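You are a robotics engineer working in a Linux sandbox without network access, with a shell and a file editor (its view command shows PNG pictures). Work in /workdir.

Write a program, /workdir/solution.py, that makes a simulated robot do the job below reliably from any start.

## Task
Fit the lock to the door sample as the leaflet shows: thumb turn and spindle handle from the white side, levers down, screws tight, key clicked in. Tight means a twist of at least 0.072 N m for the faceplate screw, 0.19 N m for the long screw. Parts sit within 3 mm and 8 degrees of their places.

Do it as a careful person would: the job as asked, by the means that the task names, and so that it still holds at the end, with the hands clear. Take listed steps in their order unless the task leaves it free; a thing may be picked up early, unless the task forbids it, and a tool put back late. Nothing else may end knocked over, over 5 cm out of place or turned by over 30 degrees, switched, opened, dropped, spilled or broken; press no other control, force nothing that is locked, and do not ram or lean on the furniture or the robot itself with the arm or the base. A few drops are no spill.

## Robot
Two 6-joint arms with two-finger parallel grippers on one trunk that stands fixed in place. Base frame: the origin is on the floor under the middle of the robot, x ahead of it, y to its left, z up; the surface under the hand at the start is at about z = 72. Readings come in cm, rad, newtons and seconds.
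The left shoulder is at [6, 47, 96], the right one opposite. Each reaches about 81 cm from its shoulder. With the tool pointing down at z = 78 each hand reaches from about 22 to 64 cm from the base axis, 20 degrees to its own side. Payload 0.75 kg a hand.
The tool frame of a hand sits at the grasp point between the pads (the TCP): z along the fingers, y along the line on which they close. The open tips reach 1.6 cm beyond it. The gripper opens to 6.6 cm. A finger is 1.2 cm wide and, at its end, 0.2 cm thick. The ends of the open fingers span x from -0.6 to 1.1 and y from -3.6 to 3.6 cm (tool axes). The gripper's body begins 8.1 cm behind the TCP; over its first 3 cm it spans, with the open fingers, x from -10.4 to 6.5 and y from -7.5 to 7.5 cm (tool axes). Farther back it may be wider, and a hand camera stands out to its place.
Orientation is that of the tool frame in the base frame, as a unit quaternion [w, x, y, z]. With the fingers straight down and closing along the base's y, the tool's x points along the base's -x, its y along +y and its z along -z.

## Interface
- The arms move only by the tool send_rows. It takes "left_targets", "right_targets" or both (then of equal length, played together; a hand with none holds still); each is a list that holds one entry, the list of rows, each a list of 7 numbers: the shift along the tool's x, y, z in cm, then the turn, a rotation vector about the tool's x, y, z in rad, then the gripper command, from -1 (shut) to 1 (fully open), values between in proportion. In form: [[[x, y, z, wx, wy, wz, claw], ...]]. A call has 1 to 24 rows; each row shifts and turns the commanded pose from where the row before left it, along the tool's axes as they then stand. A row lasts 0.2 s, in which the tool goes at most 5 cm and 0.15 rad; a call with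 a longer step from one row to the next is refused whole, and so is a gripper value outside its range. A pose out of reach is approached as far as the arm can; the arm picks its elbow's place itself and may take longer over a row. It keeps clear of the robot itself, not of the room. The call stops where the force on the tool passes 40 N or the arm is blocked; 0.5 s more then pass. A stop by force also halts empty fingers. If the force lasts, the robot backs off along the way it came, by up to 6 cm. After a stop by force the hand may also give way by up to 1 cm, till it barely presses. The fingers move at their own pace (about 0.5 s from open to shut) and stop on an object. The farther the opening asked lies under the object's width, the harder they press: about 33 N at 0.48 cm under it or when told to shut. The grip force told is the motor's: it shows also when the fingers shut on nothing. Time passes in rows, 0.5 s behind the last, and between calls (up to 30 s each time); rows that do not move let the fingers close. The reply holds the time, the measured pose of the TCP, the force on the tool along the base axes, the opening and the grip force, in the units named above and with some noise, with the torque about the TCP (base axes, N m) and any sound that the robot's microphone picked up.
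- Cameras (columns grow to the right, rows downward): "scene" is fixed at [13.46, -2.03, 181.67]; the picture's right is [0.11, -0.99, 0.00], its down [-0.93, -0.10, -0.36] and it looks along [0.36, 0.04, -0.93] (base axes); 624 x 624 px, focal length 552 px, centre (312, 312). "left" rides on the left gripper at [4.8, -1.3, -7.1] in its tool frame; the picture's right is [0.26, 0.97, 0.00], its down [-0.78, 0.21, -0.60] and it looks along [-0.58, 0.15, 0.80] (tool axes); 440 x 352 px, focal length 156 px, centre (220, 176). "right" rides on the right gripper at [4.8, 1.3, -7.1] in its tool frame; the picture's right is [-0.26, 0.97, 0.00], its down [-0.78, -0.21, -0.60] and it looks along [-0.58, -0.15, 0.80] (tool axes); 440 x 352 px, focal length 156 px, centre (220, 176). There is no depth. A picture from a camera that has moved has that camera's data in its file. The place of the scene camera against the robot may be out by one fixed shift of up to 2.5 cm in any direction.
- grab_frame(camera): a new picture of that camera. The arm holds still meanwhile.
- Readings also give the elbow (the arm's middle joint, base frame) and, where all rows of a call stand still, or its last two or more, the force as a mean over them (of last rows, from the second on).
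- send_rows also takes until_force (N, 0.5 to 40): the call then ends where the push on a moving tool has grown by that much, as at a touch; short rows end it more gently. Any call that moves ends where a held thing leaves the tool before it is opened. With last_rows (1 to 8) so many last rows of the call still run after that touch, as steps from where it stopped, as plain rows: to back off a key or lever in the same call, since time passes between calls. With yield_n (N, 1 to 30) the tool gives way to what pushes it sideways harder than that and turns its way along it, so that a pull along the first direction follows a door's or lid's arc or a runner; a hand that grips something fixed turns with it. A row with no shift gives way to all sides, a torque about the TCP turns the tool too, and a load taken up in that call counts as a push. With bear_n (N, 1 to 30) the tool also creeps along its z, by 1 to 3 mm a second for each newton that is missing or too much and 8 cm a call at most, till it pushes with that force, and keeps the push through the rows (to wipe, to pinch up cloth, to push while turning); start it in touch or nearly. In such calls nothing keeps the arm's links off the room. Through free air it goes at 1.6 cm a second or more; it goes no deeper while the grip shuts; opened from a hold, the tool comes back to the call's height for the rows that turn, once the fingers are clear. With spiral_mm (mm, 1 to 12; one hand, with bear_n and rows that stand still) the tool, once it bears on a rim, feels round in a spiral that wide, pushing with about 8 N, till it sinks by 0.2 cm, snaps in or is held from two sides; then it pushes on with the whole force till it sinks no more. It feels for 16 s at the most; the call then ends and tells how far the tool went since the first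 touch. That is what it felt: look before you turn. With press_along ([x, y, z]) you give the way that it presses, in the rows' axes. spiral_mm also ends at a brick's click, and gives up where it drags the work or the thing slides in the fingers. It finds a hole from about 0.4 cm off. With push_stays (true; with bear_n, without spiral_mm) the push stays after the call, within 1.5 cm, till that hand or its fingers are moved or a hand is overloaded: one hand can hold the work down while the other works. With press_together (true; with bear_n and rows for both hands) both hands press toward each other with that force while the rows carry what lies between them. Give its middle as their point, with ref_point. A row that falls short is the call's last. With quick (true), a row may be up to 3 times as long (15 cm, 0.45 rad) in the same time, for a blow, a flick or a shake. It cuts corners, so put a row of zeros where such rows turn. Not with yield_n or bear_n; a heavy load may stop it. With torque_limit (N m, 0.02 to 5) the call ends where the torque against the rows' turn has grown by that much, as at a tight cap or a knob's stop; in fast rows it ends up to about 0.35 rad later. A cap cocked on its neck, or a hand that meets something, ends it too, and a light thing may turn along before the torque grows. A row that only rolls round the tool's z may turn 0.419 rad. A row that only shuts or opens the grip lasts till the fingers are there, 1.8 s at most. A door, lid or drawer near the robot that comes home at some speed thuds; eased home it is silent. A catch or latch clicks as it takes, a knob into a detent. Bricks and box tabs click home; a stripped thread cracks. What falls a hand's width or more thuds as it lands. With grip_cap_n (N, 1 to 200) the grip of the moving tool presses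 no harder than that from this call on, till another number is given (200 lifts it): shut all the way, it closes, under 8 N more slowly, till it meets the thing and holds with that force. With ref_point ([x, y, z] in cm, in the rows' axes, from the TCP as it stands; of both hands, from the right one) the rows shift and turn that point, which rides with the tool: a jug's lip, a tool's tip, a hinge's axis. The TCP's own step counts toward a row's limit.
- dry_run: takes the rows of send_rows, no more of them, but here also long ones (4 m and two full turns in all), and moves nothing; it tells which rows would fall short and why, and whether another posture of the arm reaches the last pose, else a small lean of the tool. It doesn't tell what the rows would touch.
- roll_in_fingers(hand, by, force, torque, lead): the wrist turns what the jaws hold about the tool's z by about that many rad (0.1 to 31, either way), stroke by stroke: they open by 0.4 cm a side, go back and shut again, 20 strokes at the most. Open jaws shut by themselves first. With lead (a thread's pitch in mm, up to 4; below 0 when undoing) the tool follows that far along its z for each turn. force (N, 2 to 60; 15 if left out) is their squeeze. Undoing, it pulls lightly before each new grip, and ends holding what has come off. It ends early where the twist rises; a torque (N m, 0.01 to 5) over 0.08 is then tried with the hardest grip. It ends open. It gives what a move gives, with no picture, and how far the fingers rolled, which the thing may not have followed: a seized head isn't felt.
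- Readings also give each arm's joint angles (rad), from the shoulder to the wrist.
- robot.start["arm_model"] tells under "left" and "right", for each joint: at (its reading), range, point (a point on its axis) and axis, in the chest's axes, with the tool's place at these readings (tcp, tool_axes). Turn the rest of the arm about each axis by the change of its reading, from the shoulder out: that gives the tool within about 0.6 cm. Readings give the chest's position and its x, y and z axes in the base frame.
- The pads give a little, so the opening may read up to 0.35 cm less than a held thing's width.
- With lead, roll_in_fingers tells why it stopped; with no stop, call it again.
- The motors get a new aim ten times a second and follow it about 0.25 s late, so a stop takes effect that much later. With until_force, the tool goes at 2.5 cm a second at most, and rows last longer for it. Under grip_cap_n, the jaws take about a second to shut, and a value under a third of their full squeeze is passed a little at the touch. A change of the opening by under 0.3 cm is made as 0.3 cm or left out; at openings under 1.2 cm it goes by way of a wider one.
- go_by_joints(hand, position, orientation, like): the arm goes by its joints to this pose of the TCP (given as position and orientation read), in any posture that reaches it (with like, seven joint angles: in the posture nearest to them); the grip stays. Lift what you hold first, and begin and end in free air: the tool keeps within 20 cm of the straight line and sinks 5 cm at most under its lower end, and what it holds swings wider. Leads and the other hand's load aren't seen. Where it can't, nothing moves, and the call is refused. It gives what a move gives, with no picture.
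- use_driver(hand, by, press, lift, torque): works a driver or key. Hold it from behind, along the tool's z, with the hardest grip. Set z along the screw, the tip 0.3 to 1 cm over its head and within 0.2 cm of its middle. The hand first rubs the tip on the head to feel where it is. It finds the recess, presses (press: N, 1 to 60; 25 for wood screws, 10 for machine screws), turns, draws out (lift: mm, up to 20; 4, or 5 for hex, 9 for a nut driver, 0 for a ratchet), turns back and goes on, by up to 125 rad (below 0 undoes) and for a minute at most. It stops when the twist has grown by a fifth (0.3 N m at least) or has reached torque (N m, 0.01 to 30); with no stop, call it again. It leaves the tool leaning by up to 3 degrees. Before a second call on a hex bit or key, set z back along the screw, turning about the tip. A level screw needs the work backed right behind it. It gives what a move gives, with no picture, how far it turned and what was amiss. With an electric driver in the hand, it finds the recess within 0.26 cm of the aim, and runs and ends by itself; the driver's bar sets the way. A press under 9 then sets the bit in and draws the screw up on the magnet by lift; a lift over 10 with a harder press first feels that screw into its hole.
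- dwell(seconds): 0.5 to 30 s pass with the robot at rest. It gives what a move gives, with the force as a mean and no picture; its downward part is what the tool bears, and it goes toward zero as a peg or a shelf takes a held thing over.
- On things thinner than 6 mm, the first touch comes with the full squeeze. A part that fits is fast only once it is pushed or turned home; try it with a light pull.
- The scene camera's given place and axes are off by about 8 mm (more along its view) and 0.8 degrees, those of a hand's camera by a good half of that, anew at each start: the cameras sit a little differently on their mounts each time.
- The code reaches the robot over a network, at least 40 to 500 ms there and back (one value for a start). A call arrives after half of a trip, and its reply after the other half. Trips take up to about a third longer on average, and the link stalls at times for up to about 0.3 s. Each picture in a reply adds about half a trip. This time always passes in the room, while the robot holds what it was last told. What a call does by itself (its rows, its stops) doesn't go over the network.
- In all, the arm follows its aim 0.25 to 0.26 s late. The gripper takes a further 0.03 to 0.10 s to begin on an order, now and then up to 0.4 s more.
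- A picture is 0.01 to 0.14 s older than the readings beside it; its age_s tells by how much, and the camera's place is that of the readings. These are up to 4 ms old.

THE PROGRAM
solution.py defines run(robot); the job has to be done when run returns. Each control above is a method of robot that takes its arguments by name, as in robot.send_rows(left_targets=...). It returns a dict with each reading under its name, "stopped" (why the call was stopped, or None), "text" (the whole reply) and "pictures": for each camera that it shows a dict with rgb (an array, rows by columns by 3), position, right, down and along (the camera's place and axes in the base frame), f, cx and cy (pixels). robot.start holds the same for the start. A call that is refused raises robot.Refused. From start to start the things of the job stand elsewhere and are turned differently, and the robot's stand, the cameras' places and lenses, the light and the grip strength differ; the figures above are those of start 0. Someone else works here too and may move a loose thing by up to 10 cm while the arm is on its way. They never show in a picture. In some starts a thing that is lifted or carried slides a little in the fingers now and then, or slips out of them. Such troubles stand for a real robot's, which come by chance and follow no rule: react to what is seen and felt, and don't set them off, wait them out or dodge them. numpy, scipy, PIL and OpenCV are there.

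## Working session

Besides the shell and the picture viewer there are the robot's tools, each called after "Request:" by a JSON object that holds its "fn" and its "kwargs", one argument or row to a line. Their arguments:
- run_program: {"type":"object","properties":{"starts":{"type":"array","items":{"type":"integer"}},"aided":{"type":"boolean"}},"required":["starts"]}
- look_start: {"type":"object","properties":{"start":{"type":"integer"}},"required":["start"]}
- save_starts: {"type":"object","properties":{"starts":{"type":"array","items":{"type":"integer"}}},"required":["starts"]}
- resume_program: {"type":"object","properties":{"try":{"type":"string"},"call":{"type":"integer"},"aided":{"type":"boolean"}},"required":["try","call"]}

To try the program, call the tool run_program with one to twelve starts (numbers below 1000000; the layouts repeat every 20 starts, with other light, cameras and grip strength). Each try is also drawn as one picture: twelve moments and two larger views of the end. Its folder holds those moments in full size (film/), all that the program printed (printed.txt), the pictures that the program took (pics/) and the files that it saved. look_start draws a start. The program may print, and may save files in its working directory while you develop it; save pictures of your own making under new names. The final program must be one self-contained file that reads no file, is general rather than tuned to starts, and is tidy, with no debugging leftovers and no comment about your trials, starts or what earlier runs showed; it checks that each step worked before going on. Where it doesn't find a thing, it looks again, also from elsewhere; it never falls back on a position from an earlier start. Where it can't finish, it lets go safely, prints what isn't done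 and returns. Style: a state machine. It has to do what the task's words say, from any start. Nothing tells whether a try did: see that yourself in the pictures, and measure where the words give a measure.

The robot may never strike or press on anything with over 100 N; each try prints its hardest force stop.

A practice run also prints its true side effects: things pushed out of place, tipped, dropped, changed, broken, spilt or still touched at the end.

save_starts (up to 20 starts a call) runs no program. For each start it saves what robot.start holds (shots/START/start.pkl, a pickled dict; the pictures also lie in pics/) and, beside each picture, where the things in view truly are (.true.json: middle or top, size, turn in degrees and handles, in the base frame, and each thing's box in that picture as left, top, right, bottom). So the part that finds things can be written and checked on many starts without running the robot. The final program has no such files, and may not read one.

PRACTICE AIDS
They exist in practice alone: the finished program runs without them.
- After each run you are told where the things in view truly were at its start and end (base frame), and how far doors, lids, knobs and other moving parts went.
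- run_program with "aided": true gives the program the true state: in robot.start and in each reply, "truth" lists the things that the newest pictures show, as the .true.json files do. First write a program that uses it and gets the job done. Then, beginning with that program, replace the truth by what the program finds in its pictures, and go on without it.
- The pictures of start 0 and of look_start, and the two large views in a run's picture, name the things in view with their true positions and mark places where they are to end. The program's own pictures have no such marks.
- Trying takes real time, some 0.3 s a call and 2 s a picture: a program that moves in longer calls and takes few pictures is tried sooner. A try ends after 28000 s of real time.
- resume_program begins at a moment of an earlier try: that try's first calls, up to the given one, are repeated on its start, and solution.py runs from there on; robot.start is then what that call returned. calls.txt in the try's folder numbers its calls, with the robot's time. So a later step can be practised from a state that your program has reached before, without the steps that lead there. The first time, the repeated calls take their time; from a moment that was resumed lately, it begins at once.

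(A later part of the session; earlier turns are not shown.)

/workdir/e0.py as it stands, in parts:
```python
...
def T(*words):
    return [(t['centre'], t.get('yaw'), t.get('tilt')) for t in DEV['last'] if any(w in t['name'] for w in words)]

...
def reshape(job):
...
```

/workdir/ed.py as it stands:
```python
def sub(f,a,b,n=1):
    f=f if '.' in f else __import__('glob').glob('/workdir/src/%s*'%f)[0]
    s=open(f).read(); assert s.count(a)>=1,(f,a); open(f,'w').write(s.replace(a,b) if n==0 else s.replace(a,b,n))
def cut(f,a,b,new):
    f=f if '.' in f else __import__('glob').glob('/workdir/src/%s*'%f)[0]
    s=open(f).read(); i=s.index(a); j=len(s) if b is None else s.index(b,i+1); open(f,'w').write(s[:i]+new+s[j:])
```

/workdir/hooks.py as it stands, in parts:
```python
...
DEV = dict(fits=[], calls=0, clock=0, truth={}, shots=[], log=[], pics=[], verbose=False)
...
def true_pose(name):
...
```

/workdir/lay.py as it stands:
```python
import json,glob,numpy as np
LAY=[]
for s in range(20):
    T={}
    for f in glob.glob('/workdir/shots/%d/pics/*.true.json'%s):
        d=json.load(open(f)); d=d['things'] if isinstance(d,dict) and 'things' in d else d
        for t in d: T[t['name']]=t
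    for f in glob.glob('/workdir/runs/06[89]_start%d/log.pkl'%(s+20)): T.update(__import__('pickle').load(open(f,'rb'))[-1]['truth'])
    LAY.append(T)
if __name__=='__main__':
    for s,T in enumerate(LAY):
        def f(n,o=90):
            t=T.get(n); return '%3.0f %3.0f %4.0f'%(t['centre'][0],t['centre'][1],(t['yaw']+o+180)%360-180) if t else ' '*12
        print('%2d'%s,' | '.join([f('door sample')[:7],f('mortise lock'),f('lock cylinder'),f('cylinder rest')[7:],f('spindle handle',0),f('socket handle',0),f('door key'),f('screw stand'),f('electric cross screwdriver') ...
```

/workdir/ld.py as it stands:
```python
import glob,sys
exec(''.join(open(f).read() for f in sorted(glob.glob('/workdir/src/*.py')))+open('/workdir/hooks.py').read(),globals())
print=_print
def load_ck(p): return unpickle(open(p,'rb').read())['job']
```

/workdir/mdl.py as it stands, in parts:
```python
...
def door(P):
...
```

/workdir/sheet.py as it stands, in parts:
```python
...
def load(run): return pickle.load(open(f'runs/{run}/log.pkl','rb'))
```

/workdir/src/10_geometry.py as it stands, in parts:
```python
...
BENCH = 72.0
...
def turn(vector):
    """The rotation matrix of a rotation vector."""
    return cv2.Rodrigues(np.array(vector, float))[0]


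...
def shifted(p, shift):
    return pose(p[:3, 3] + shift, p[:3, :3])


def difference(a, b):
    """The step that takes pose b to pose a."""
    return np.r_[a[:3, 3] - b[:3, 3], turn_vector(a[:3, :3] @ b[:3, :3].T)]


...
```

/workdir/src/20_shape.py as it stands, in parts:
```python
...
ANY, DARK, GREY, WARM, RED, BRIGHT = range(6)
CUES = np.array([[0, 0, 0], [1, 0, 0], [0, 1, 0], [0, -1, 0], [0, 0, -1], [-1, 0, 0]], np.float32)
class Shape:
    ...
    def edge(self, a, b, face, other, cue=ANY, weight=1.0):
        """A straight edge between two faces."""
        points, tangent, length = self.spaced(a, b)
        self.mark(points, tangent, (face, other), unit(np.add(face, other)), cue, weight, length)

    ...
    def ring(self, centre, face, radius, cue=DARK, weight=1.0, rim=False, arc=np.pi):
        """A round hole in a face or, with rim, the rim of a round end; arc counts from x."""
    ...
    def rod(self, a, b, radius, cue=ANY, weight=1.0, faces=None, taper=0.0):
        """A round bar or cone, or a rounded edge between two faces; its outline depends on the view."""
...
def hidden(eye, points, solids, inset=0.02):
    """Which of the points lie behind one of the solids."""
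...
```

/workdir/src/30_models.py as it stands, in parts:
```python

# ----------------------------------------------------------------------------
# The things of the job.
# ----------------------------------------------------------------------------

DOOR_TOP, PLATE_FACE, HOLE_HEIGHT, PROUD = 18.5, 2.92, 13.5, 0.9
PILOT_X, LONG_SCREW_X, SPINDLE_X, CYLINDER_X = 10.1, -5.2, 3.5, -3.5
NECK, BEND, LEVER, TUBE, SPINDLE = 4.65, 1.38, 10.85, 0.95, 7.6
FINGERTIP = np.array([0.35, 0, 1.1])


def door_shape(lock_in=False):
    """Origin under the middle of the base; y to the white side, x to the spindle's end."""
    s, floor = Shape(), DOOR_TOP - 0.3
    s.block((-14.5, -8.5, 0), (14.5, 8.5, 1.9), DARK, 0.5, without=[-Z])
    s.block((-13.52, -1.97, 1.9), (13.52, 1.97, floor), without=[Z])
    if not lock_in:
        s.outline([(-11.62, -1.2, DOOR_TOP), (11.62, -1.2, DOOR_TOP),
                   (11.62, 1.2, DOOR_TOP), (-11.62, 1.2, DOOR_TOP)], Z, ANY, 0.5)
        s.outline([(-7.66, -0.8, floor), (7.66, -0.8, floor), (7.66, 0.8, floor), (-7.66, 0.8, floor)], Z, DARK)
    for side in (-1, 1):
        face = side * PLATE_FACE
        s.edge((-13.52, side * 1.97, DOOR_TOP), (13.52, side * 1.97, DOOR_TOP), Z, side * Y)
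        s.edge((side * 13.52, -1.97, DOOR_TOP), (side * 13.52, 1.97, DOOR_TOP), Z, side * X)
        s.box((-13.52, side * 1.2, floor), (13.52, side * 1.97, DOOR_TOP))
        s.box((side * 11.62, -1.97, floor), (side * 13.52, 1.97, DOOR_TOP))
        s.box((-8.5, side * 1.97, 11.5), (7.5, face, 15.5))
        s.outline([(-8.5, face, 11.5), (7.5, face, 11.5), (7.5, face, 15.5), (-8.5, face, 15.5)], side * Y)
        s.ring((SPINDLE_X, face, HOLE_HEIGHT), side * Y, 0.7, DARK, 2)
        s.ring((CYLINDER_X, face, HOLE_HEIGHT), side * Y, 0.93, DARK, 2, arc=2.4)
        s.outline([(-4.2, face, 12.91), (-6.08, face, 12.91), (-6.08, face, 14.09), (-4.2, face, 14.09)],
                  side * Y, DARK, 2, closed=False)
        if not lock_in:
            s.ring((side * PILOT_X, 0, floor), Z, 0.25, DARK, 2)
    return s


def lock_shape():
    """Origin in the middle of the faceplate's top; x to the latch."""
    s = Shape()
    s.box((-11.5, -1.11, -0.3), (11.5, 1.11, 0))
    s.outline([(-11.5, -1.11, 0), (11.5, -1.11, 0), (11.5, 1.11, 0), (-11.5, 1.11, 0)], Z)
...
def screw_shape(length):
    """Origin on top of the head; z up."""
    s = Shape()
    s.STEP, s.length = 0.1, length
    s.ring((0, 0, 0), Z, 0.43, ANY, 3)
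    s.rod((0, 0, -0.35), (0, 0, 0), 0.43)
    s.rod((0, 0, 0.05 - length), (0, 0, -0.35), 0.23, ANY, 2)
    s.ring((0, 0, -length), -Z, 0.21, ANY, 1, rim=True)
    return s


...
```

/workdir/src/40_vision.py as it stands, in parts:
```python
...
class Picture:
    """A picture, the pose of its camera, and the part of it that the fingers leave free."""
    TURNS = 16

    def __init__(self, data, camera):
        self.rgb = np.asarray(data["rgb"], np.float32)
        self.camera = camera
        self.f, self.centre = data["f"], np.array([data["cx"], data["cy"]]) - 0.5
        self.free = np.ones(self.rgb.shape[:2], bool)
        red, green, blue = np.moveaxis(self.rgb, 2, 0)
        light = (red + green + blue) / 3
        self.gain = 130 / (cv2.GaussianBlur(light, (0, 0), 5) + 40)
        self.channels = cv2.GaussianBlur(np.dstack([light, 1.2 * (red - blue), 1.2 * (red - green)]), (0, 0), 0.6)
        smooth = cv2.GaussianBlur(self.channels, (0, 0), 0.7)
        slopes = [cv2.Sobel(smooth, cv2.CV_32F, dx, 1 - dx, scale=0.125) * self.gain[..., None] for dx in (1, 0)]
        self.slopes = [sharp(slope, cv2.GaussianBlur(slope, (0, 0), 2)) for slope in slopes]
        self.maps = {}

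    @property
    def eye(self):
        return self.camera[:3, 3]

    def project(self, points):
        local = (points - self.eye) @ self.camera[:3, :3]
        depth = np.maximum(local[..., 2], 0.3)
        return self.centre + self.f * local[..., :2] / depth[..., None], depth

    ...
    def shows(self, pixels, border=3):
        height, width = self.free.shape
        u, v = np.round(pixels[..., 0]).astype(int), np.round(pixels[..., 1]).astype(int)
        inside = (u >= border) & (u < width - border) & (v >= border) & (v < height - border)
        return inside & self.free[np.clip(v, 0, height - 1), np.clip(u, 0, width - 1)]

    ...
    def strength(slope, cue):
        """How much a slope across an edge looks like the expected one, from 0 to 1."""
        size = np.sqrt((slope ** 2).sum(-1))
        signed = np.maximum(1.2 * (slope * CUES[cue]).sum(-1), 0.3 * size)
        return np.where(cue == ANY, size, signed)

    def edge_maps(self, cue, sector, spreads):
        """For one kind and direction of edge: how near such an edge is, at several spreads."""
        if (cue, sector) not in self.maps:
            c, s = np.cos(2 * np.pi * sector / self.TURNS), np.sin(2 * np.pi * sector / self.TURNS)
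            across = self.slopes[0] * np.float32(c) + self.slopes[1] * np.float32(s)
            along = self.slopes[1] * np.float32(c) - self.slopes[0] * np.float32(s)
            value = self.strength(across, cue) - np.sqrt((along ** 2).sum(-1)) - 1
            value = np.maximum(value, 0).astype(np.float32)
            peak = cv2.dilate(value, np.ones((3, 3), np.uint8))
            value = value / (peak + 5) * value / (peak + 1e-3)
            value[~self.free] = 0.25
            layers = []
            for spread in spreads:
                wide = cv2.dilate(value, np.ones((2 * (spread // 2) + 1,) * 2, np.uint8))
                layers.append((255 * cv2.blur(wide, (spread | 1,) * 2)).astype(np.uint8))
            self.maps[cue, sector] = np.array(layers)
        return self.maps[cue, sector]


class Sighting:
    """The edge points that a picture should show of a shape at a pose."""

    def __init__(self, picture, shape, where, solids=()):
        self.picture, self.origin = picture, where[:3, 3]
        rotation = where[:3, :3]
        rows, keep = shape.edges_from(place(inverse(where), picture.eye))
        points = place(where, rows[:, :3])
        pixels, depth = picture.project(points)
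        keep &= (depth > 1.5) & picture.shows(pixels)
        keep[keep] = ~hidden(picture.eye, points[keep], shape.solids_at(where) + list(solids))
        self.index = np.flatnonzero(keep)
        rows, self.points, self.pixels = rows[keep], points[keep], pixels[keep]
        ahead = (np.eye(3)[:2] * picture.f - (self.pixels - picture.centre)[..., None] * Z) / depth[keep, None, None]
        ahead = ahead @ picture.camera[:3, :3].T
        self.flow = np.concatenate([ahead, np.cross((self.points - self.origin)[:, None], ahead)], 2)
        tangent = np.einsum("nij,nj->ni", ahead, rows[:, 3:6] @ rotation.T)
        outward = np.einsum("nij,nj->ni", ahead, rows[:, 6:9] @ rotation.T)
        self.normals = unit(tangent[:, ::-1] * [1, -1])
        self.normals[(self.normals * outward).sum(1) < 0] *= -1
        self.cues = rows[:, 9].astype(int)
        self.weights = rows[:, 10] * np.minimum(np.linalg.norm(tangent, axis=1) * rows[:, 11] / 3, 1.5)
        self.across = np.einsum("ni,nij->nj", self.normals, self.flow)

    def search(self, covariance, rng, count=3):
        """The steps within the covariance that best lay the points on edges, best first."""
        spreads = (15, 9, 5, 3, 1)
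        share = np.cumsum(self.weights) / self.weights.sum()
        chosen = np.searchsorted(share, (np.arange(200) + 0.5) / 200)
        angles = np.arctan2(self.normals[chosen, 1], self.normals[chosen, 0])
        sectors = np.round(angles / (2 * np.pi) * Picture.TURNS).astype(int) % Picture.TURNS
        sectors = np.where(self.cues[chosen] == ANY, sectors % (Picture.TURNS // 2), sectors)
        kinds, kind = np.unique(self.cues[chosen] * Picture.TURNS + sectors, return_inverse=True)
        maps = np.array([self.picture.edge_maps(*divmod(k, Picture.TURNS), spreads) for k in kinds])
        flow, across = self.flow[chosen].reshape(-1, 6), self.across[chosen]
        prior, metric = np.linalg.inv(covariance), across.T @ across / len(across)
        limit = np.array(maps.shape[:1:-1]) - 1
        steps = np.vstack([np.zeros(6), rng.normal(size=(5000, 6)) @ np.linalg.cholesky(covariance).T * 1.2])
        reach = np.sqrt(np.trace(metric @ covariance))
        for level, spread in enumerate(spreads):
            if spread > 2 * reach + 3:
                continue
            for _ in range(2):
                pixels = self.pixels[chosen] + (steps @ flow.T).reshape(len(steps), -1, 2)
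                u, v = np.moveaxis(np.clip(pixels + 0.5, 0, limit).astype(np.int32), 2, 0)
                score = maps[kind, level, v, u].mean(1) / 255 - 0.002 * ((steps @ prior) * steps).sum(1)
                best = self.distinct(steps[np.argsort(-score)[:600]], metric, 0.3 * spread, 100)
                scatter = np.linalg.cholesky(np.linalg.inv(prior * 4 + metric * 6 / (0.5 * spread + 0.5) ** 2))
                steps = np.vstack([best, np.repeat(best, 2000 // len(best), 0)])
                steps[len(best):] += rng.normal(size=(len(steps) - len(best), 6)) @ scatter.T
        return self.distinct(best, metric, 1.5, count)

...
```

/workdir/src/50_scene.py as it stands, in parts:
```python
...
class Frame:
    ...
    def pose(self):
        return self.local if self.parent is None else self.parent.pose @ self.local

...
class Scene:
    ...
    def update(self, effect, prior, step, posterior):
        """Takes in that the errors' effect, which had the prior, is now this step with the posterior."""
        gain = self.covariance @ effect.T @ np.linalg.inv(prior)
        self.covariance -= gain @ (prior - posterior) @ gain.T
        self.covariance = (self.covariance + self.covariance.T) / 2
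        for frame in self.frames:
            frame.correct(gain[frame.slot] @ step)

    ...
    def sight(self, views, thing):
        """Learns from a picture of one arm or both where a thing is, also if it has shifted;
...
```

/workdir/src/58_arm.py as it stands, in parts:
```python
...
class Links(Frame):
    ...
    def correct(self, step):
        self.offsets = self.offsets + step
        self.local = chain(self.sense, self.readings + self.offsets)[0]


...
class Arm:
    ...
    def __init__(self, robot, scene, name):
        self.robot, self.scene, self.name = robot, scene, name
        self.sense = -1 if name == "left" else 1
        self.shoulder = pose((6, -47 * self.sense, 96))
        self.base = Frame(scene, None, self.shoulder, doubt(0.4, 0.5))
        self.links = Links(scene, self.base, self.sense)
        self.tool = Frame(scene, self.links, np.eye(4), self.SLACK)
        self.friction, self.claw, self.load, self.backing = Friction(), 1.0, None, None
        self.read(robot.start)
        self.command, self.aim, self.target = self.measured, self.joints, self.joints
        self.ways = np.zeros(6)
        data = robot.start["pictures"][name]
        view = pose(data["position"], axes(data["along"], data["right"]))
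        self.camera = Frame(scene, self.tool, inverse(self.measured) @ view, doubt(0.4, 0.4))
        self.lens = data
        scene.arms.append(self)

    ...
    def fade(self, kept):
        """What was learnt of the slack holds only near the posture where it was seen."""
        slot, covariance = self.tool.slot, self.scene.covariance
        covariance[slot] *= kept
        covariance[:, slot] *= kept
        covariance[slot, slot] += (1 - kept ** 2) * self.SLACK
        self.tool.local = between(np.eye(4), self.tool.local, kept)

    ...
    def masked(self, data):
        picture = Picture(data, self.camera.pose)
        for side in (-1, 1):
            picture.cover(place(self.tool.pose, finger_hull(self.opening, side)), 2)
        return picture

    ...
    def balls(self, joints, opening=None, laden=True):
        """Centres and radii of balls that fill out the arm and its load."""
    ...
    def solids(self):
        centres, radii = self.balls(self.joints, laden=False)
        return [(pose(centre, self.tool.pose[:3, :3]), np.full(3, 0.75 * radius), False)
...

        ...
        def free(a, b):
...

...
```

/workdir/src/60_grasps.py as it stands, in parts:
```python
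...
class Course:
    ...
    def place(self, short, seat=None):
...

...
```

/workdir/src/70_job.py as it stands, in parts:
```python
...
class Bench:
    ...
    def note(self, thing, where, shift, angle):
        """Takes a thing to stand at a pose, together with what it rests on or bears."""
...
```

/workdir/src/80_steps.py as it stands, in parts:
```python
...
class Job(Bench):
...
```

View /workdir/v/a.png

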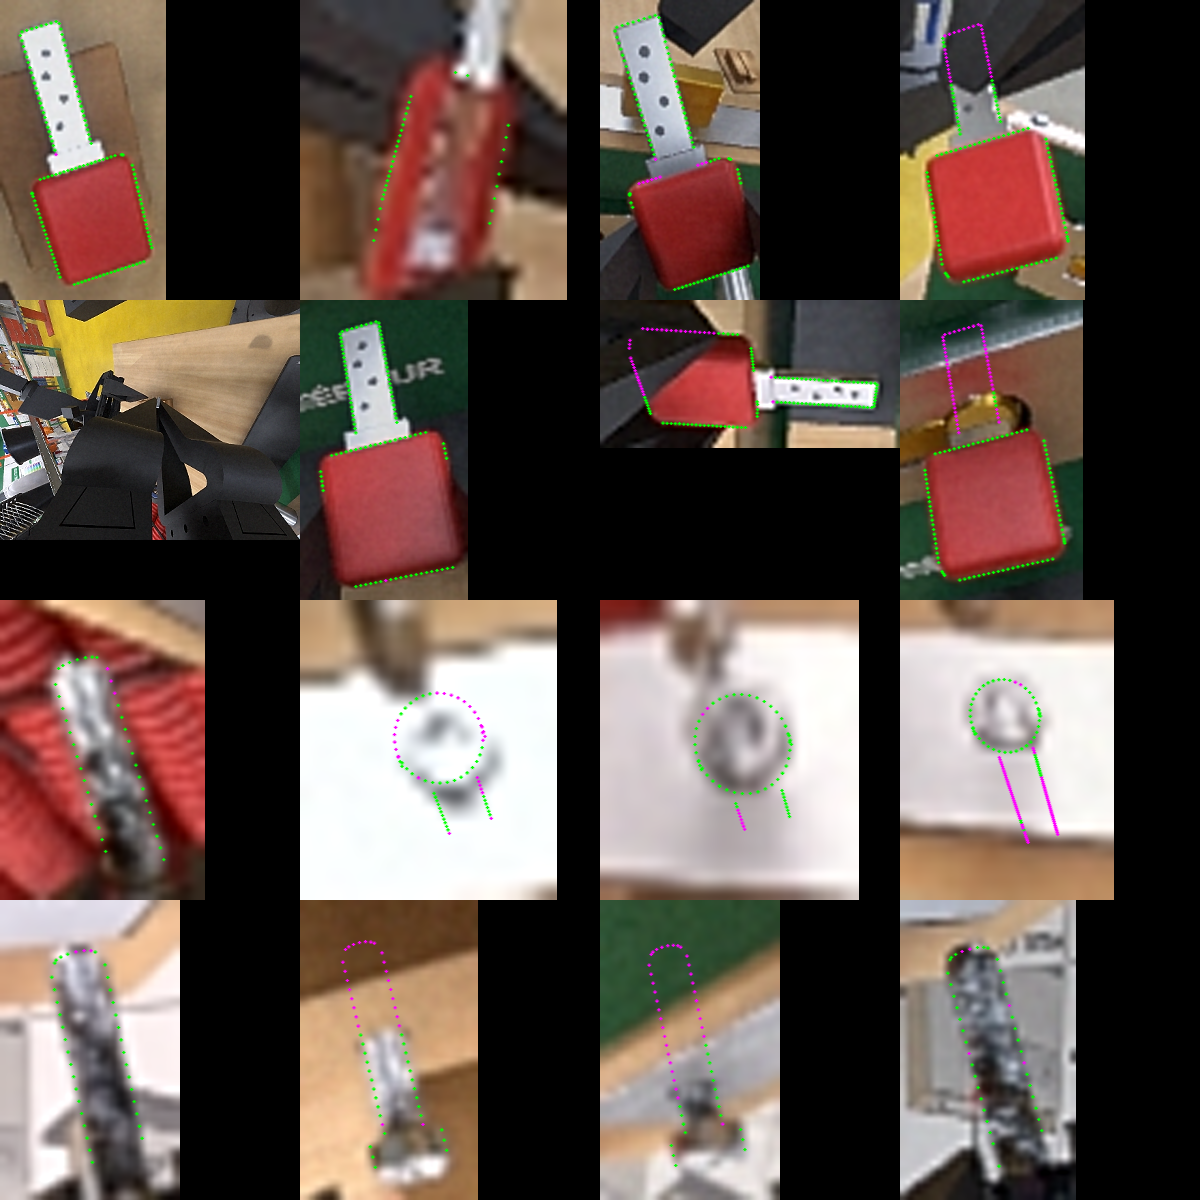

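```bash
cd /workdir
cat > p.py <<'E'
from ed import *
sub('30','''    s.ring((0, 0, 0), Z, 0.43, ANY, 3)
    s.rod((0, 0, -0.35), (0, 0, 0), 0.43)
    s.rod((0, 0, 0.05 - length), (0, 0, -0.35), 0.23, ANY, 2)''','''    s.ring((0, 0, 0), Z, 0.415, ANY, 3)
    s.rod((0, 0, -0.35), (0, 0, 0), 0.415)
    s.rod((0, 0, 0.05 - length), (0, 0, -0.35), 0.225, ANY, 2)''')
sub('40','    TURNS = 16\n','    TURNS, SPREADS = 16, (15, 9, 5, 3, 1)\n')
sub('40','''        self.maps = {}
''','''        self.maps = np.zeros((len(CUES) * self.TURNS, len(self.SPREADS), *self.free.shape), np.uint8)
        self.mapped = set()
''')
cut('40','    def edge_maps(','class Sighting','''    def edge_maps(self, kinds):
        """For kinds of edge, by cue and direction: how near such an edge is, at several spreads."""
        for kind in set(kinds) - self.mapped:
            cue, sector = divmod(kind, self.TURNS)
            c, s = np.cos(2 * np.pi * sector / self.TURNS), np.sin(2 * np.pi * sector / self.TURNS)
            across = self.slopes[0] * np.float32(c) + self.slopes[1] * np.float32(s)
            along = self.slopes[1] * np.float32(c) - self.slopes[0] * np.float32(s)
            value = self.strength(across, cue) - np.sqrt((along ** 2).sum(-1)) - 1
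            value = np.maximum(value, 0).astype(np.float32)
            peak = cv2.dilate(value, np.ones((3, 3), np.uint8))
            value = value / (peak + 5) * value / (peak + 1e-3)
            value[~self.free] = value[[0, -1]] = value[:, [0, -1]] = 0.25
            for level, spread in enumerate(self.SPREADS):
                wide = cv2.dilate(value, np.ones((2 * (spread // 2) + 1,) * 2, np.uint8))
                self.maps[kind, level] = 255 * cv2.blur(wide, (spread | 1,) * 2)
            self.mapped.add(kind)
        return self.maps

    def likeness(self, kinds, level, pixels):
        """How near each row of pixels lies to edges of their kinds, from 0 to 1."""
        u, v = np.moveaxis(np.clip(pixels + 0.5, 0, np.array(self.free.shape[::-1]) - 1).astype(np.int32), -1, 0)
        return self.edge_maps(kinds)[kinds, level, v, u].mean(-1) / 255


''')
sub('40','def __init__(self, picture, shape, where, solids=()):','def __init__(self, picture, shape, where, solids=(), framed=True):')
sub('40','keep &= (depth > 1.5) & picture.shows(pixels)','keep &= (depth > 1.5) & (picture.shows(pixels) | (not framed))')
cut('40','    def search(','        flow, across =','''    def sample(self, count):
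        """So many of the points, chosen by weight, and their kinds of edge."""
        share = np.cumsum(self.weights) / self.weights.sum()
        chosen = np.searchsorted(share, (np.arange(count) + 0.5) / count)
        angles = np.arctan2(self.normals[chosen, 1], self.normals[chosen, 0])
        sectors = np.round(angles / (2 * np.pi) * Picture.TURNS).astype(int) % Picture.TURNS
        sectors = np.where(self.cues[chosen] == ANY, sectors % (Picture.TURNS // 2), sectors)
        return chosen, self.cues[chosen] * Picture.TURNS + sectors

    def sweep(self, shifts, grain, count):
        """For each shift in the room, how well it lays the points on edges to within the grain."""
        if not len(self.points):
            return np.zeros(len(shifts))
        chosen, kinds = self.sample(count)
        spread = grain * self.picture.f / self.picture.project(self.points.mean(0))[1]
        level = np.abs(np.log(np.array(Picture.SPREADS) / spread)).argmin()
        return self.picture.likeness(kinds, level, self.picture.project(self.points[chosen] + shifts[:, None])[0])

    def search(self, covariance, rng, count=3):
        """The steps within the covariance that best lay the points on edges, best first."""
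        chosen, kinds = self.sample(200)
''')
sub('40','''        limit = np.array(maps.shape[:1:-1]) - 1
''','')
sub('40','enumerate(spreads):\n            if','enumerate(Picture.SPREADS):\n            if')
sub('40','''                u, v = np.moveaxis(np.clip(pixels + 0.5, 0, limit).astype(np.int32), 2, 0)
                score = maps[kind, level, v, u].mean(1) / 255 - 0.002''','''                score = self.picture.likeness(kinds, level, pixels) - 0.002''')
open('src/45_search.py','w').write('''

# ----------------------------------------------------------------------------
# Search: where on the bench a shape stands, from pictures of the whole bench.
# ----------------------------------------------------------------------------

def lattice(low, high, step):
    xs, ys = (np.arange(a, b + step / 2, step) for a, b in zip(low, high))
    return np.stack([*np.meshgrid(xs, ys, indexing="ij"), np.zeros((len(xs), len(ys)))], 2)


class Search:
    """Tries a shape in one stance, a pose over the bench's level, at all places and headings."""
    TILE, HEADINGS = 15, 30

    def __init__(self, pictures, solids, shape, stance):
        self.pictures, self.solids, self.shape = pictures, solids, shape
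        points = shape.balls(stance)[:, :3]
        middle = (points.min(0) + points.max(0)) / 2
        self.stance, self.height = shifted(stance, [-middle[0], -middle[1], BENCH]), BENCH + middle[2]
        self.step = np.clip(np.linalg.norm((points - middle)[:, :2], axis=1).max() / 7, 0.7, 2)

    def at(self, point, angle):
        return pose(point, turn(angle * Z)) @ self.stance

    def worth(self, points):
        """How much each picture tells about each place."""
        middles, rows = points + self.height * Z, []
        for picture in self.pictures:
            pixels, _ = picture.project(middles)
            shown = picture.shows(pixels, 8) & ~hidden(picture.eye, middles, self.solids)
            rows.append(shown * np.minimum(35 / np.linalg.norm(middles - picture.eye, axis=1), 1.3) ** 2)
        return np.where(rows > 0.3 * np.max(rows, 0), rows, 0)

    def scores(self, points, angles, worth, grain, count):
        """The likeness at each heading and place, for places that lie close together."""
        total, middle = np.zeros((len(angles), len(points))), points.mean(0)
        for picture, weights in zip(self.pictures, worth):
            shown = weights > 0
            for row, angle in zip(total, angles if shown.any() else ()):
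                sighting = Sighting(picture, self.shape, self.at(middle, angle), framed=False)
                row[shown] += weights[shown] * sighting.sweep(points[shown] - middle, grain, count)
        return total / (worth.sum(0) + 0.15)

    def leads(self, low, high, count):
        """The places and headings within an area that stand out most from those around them."""
        grid, angles = lattice(low, high, self.step), np.arange(self.HEADINGS) * 2 * np.pi / self.HEADINGS
        points = grid.reshape(-1, 3)
        worth, scores = self.worth(points), np.zeros((len(angles), len(points)))
        tiles = ((points - points[0]) // self.TILE) @ [100, 1, 0]
        for tile in np.unique(tiles):
            own = tiles == tile
            scores[:, own] = self.scores(points[own], angles, worth[:, own], 1.2 * self.step, 48)
        usual = cv2.GaussianBlur(scores.mean(0).reshape(grid.shape[:2]), (0, 0), 3).ravel()
        merit = scores.max(0) - 0.7 * usual
        for _ in range(count):
            best = merit.argmax()
            yield points[best], angles[scores[:, best].argmax()]
            near = np.linalg.norm(points - points[best], axis=1) < 2.5 * self.step
            alike = np.cos(angles - angles[scores[:, best].argmax()]) > 0.8
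            scores[np.ix_(alike, near)] = 0
            merit = scores.max(0) - 0.7 * usual

    def refine(self, point, angle):
        """The best pose near to a lead, and how much it stands out."""
        worth, usual = self.worth(point[None]), None
        for step in (0.4 * self.step, 0.15 * self.step):
            points = point + step * lattice((-3, -3), (3, 3), 1).reshape(-1, 3)
            angles = angle + step / self.step * 0.15 * np.arange(-3, 4)
            scores = self.scores(points, angles, np.tile(worth, len(points)), max(1.5 * step, 0.45), 150)
            turned, moved = np.unravel_index(scores.argmax(), scores.shape)
            point, angle = points[moved], angles[turned]
        around = point + lattice((-3, -3), (3, 3), 1).reshape(-1, 3)
        usual = self.scores(around, [angle], np.tile(worth, len(around)), 0.45, 150).mean()
        return scores.max() - 0.7 * usual, self.at(point, angle)

    def finds(self, low, high, count=12):
        return [self.refine(*lead) for lead in self.leads(low, high, count)]
''')
E
python3 p.py
cat > t_s.py <<'E'
from ld import *
import ld; Scene.sight=ld._sight
from lay import LAY
NAMES = {'door': 'door sample', 'leaflet':'leaflet', 'driver': 'electric cross screwdriver','lock': 'mortise lock', 'stand': 'screw stand', 'cylinder': 'lock cylinder', 'key': 'door key',  'spindle': 'spindle handle', 'socket': 'socket handle'}
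ST=dict(door=[np.eye(4)],leaflet=[np.eye(4)],driver=[pose(.6*Z)],lock=[pose(8.3*Z)],stand=[pose(4.5*Z)],cylinder=[pose(2.5*Z)],key=[pose(2.4*Z)],spindle=[pose(.95*Z,turn(Y*a*np.pi/2)) for a in (-1,1)],socket=[pose(.95*Z,turn(Y*a*np.pi/2)) for a in (-1,1)])
def setup(run):
    log=pickle.load(open('runs/%s/log.pkl'%run,'rb')); last=[e for e in log if 'start' in e][0]
    class R: start=last['start']
    job=Job(R); T=dict(LAY[int(run.split('start')[1])%20]); T.update(last['truth']); DEV['truth']=T; T.setdefault('cylinder rest',dict(yaw=T['lock cylinder']['yaw']+67))
    return job,[e for e in log if 'arm' in e]
def put(job,e):
    arm=getattr(job,e['arm']); arm.links.readings=e['joints']; arm.links.correct(0); arm.fade(0.3); return arm
def err(w,name):
    if NAMES[name] not in DEV['truth']: return np.zeros(6)
    return difference(w,true_pose(NAMES[name]))
if __name__=='__main__':
  for run in sys.argv[1:]:
    job,E=setup(run); pics=[]; t0=time.time(); out=[run[4:]]
    for e in E:
        arm=put(job,e); p=arm.masked(e['reply']['pictures'][arm.name]); pics.append(p)
        if not job.door.known:
            F=sorted(Search([p],[],job.door.shape,np.eye(4)).finds((30,-30),(85,30)),key=lambda f:-f[0])
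            F=[f for f in F if f[1][0,0]>0]; job.note(job.door,F[0][1],3,5); out.append('%.2f/%.2f'%(F[0][0],F[1][0]))
        out.append('y' if job.scene.sight({arm:p},job.door) else 'n')
    for e,p in zip(E,pics): p.camera=put(job,e).camera.pose
    d=err(job.door.pose,'door'); out.append('%.1f'%np.linalg.norm(d[:3]))
    for name in list(NAMES)[1:]:
        th=getattr(job,name)
        F=sorted([f for s in ST[name] for f in Search(pics,job.scene.solids(),th.shape,s).finds((25,-58),(95,58))],key=lambda f:-f[0])
        d=err(F[0][1],name); nxt=next((f[0] for f in F if np.linalg.norm(difference(f[1],F[0][1])*[1,1,1,5,5,5*(name not in('stand',))])>2),0)
        out.append('|%s %.2f/%.2f %.1f %.0f'%(name[:3],F[0][0],nxt,np.linalg.norm(d[:3]),np.degrees(np.linalg.norm(d[3:])))); job.note(th,F[0][1],.5,3)
    print(*out,'%.0fs'%(time.time()-t0),flush=True)
E
export OMP_NUM_THREADS=1 OPENBLAS_NUM_THREADS=1; (python3 t_s.py 076_start40 076_start41 076_start42 > o1.txt 2>&1 & python3 t_s.py 076_start44 076_start45 076_start46 > o2.txt 2>&1; wait); cat o1.txt o2.txt
```

```text
start40 0.19/0.17 y n y y y y 0.3 |lea 0.30/0.29 35.9 66 |dri 0.31/0.28 0.6 179 |loc 0.13/0.12 17.2 154 |sta 0.30/0.26 53.9 141 |cyl 0.29/0.22 0.8 1 |key 0.37/0.23 0.5 3 |spi 0.23/0.21 26.1 84 |soc 0.26/0.20 60.6 180 66s
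start41 0.19/0.12 y n y y y y 0.5 |lea 0.46/0.25 32.2 105 |dri 0.35/0.35 0.4 1 |loc 0.20/0.19 0.6 0 |sta 0.25/0.24 27.5 83 |cyl 0.38/0.22 0.7 1 |key 0.45/0.29 0.4 2 |spi 0.19/0.18 43.2 1 |soc 0.26/0.24 63.6 92 66s
start42 0.19/0.12 y y y y y y 0.5 |lea 0.36/0.24 37.7 69 |dri 0.39/0.37 0.2 180 |loc 0.15/0.15 14.7 15 |sta 0.26/0.19 27.7 87 |cyl 0.30/0.19 0.7 0 |key 0.45/0.24 0.3 0 |spi 0.20/0.20 9.5 93 |soc 0.32/0.22 58.0 180 57s
start44 0.15/0.12 n n y y n y 5.6 |lea 0.12/0.12 46.9 122 |dri 0.16/0.14 28.1 172 |loc 0.29/0.26 6.6 179 |sta 0.30/0.24 38.0 93 |cyl 0.21/0.14 6.1 5 |key 0.18/0.17 4.5 1 |spi 0.29/0.21 4.5 2 |soc 0.24/0.24 52.8 180 72s
start45 0.17/0.12 y y y y y y 0.2 |lea 0.74/0.41 46.6 66 |dri 0.33/0.15 0.3 179 |loc 0.39/0.33 0.2 1 |sta 0.26/0.26 41.2 108 |cyl 0.33/0.22 0.1 0 |key 0.31/0.23 0.4 1 |spi 0.21/0.21 36.6 180 |soc 0.26/0.23 0.5 0 61s
start46 0.22/0.22 y y y y n y 0.7 |lea 0.46/0.26 45.2 91 |dri 0.33/0.32 0.8 179 |loc 0.36/0.31 0.9 0 |sta 0.29/0.25 0.6 0 |cyl 0.34/0.25 0.9 0 |key 0.45/0.25 0.8 0 |spi 0.21/0.19 55.2 92 |soc 0.23/0.22 53.0 180 64s
```

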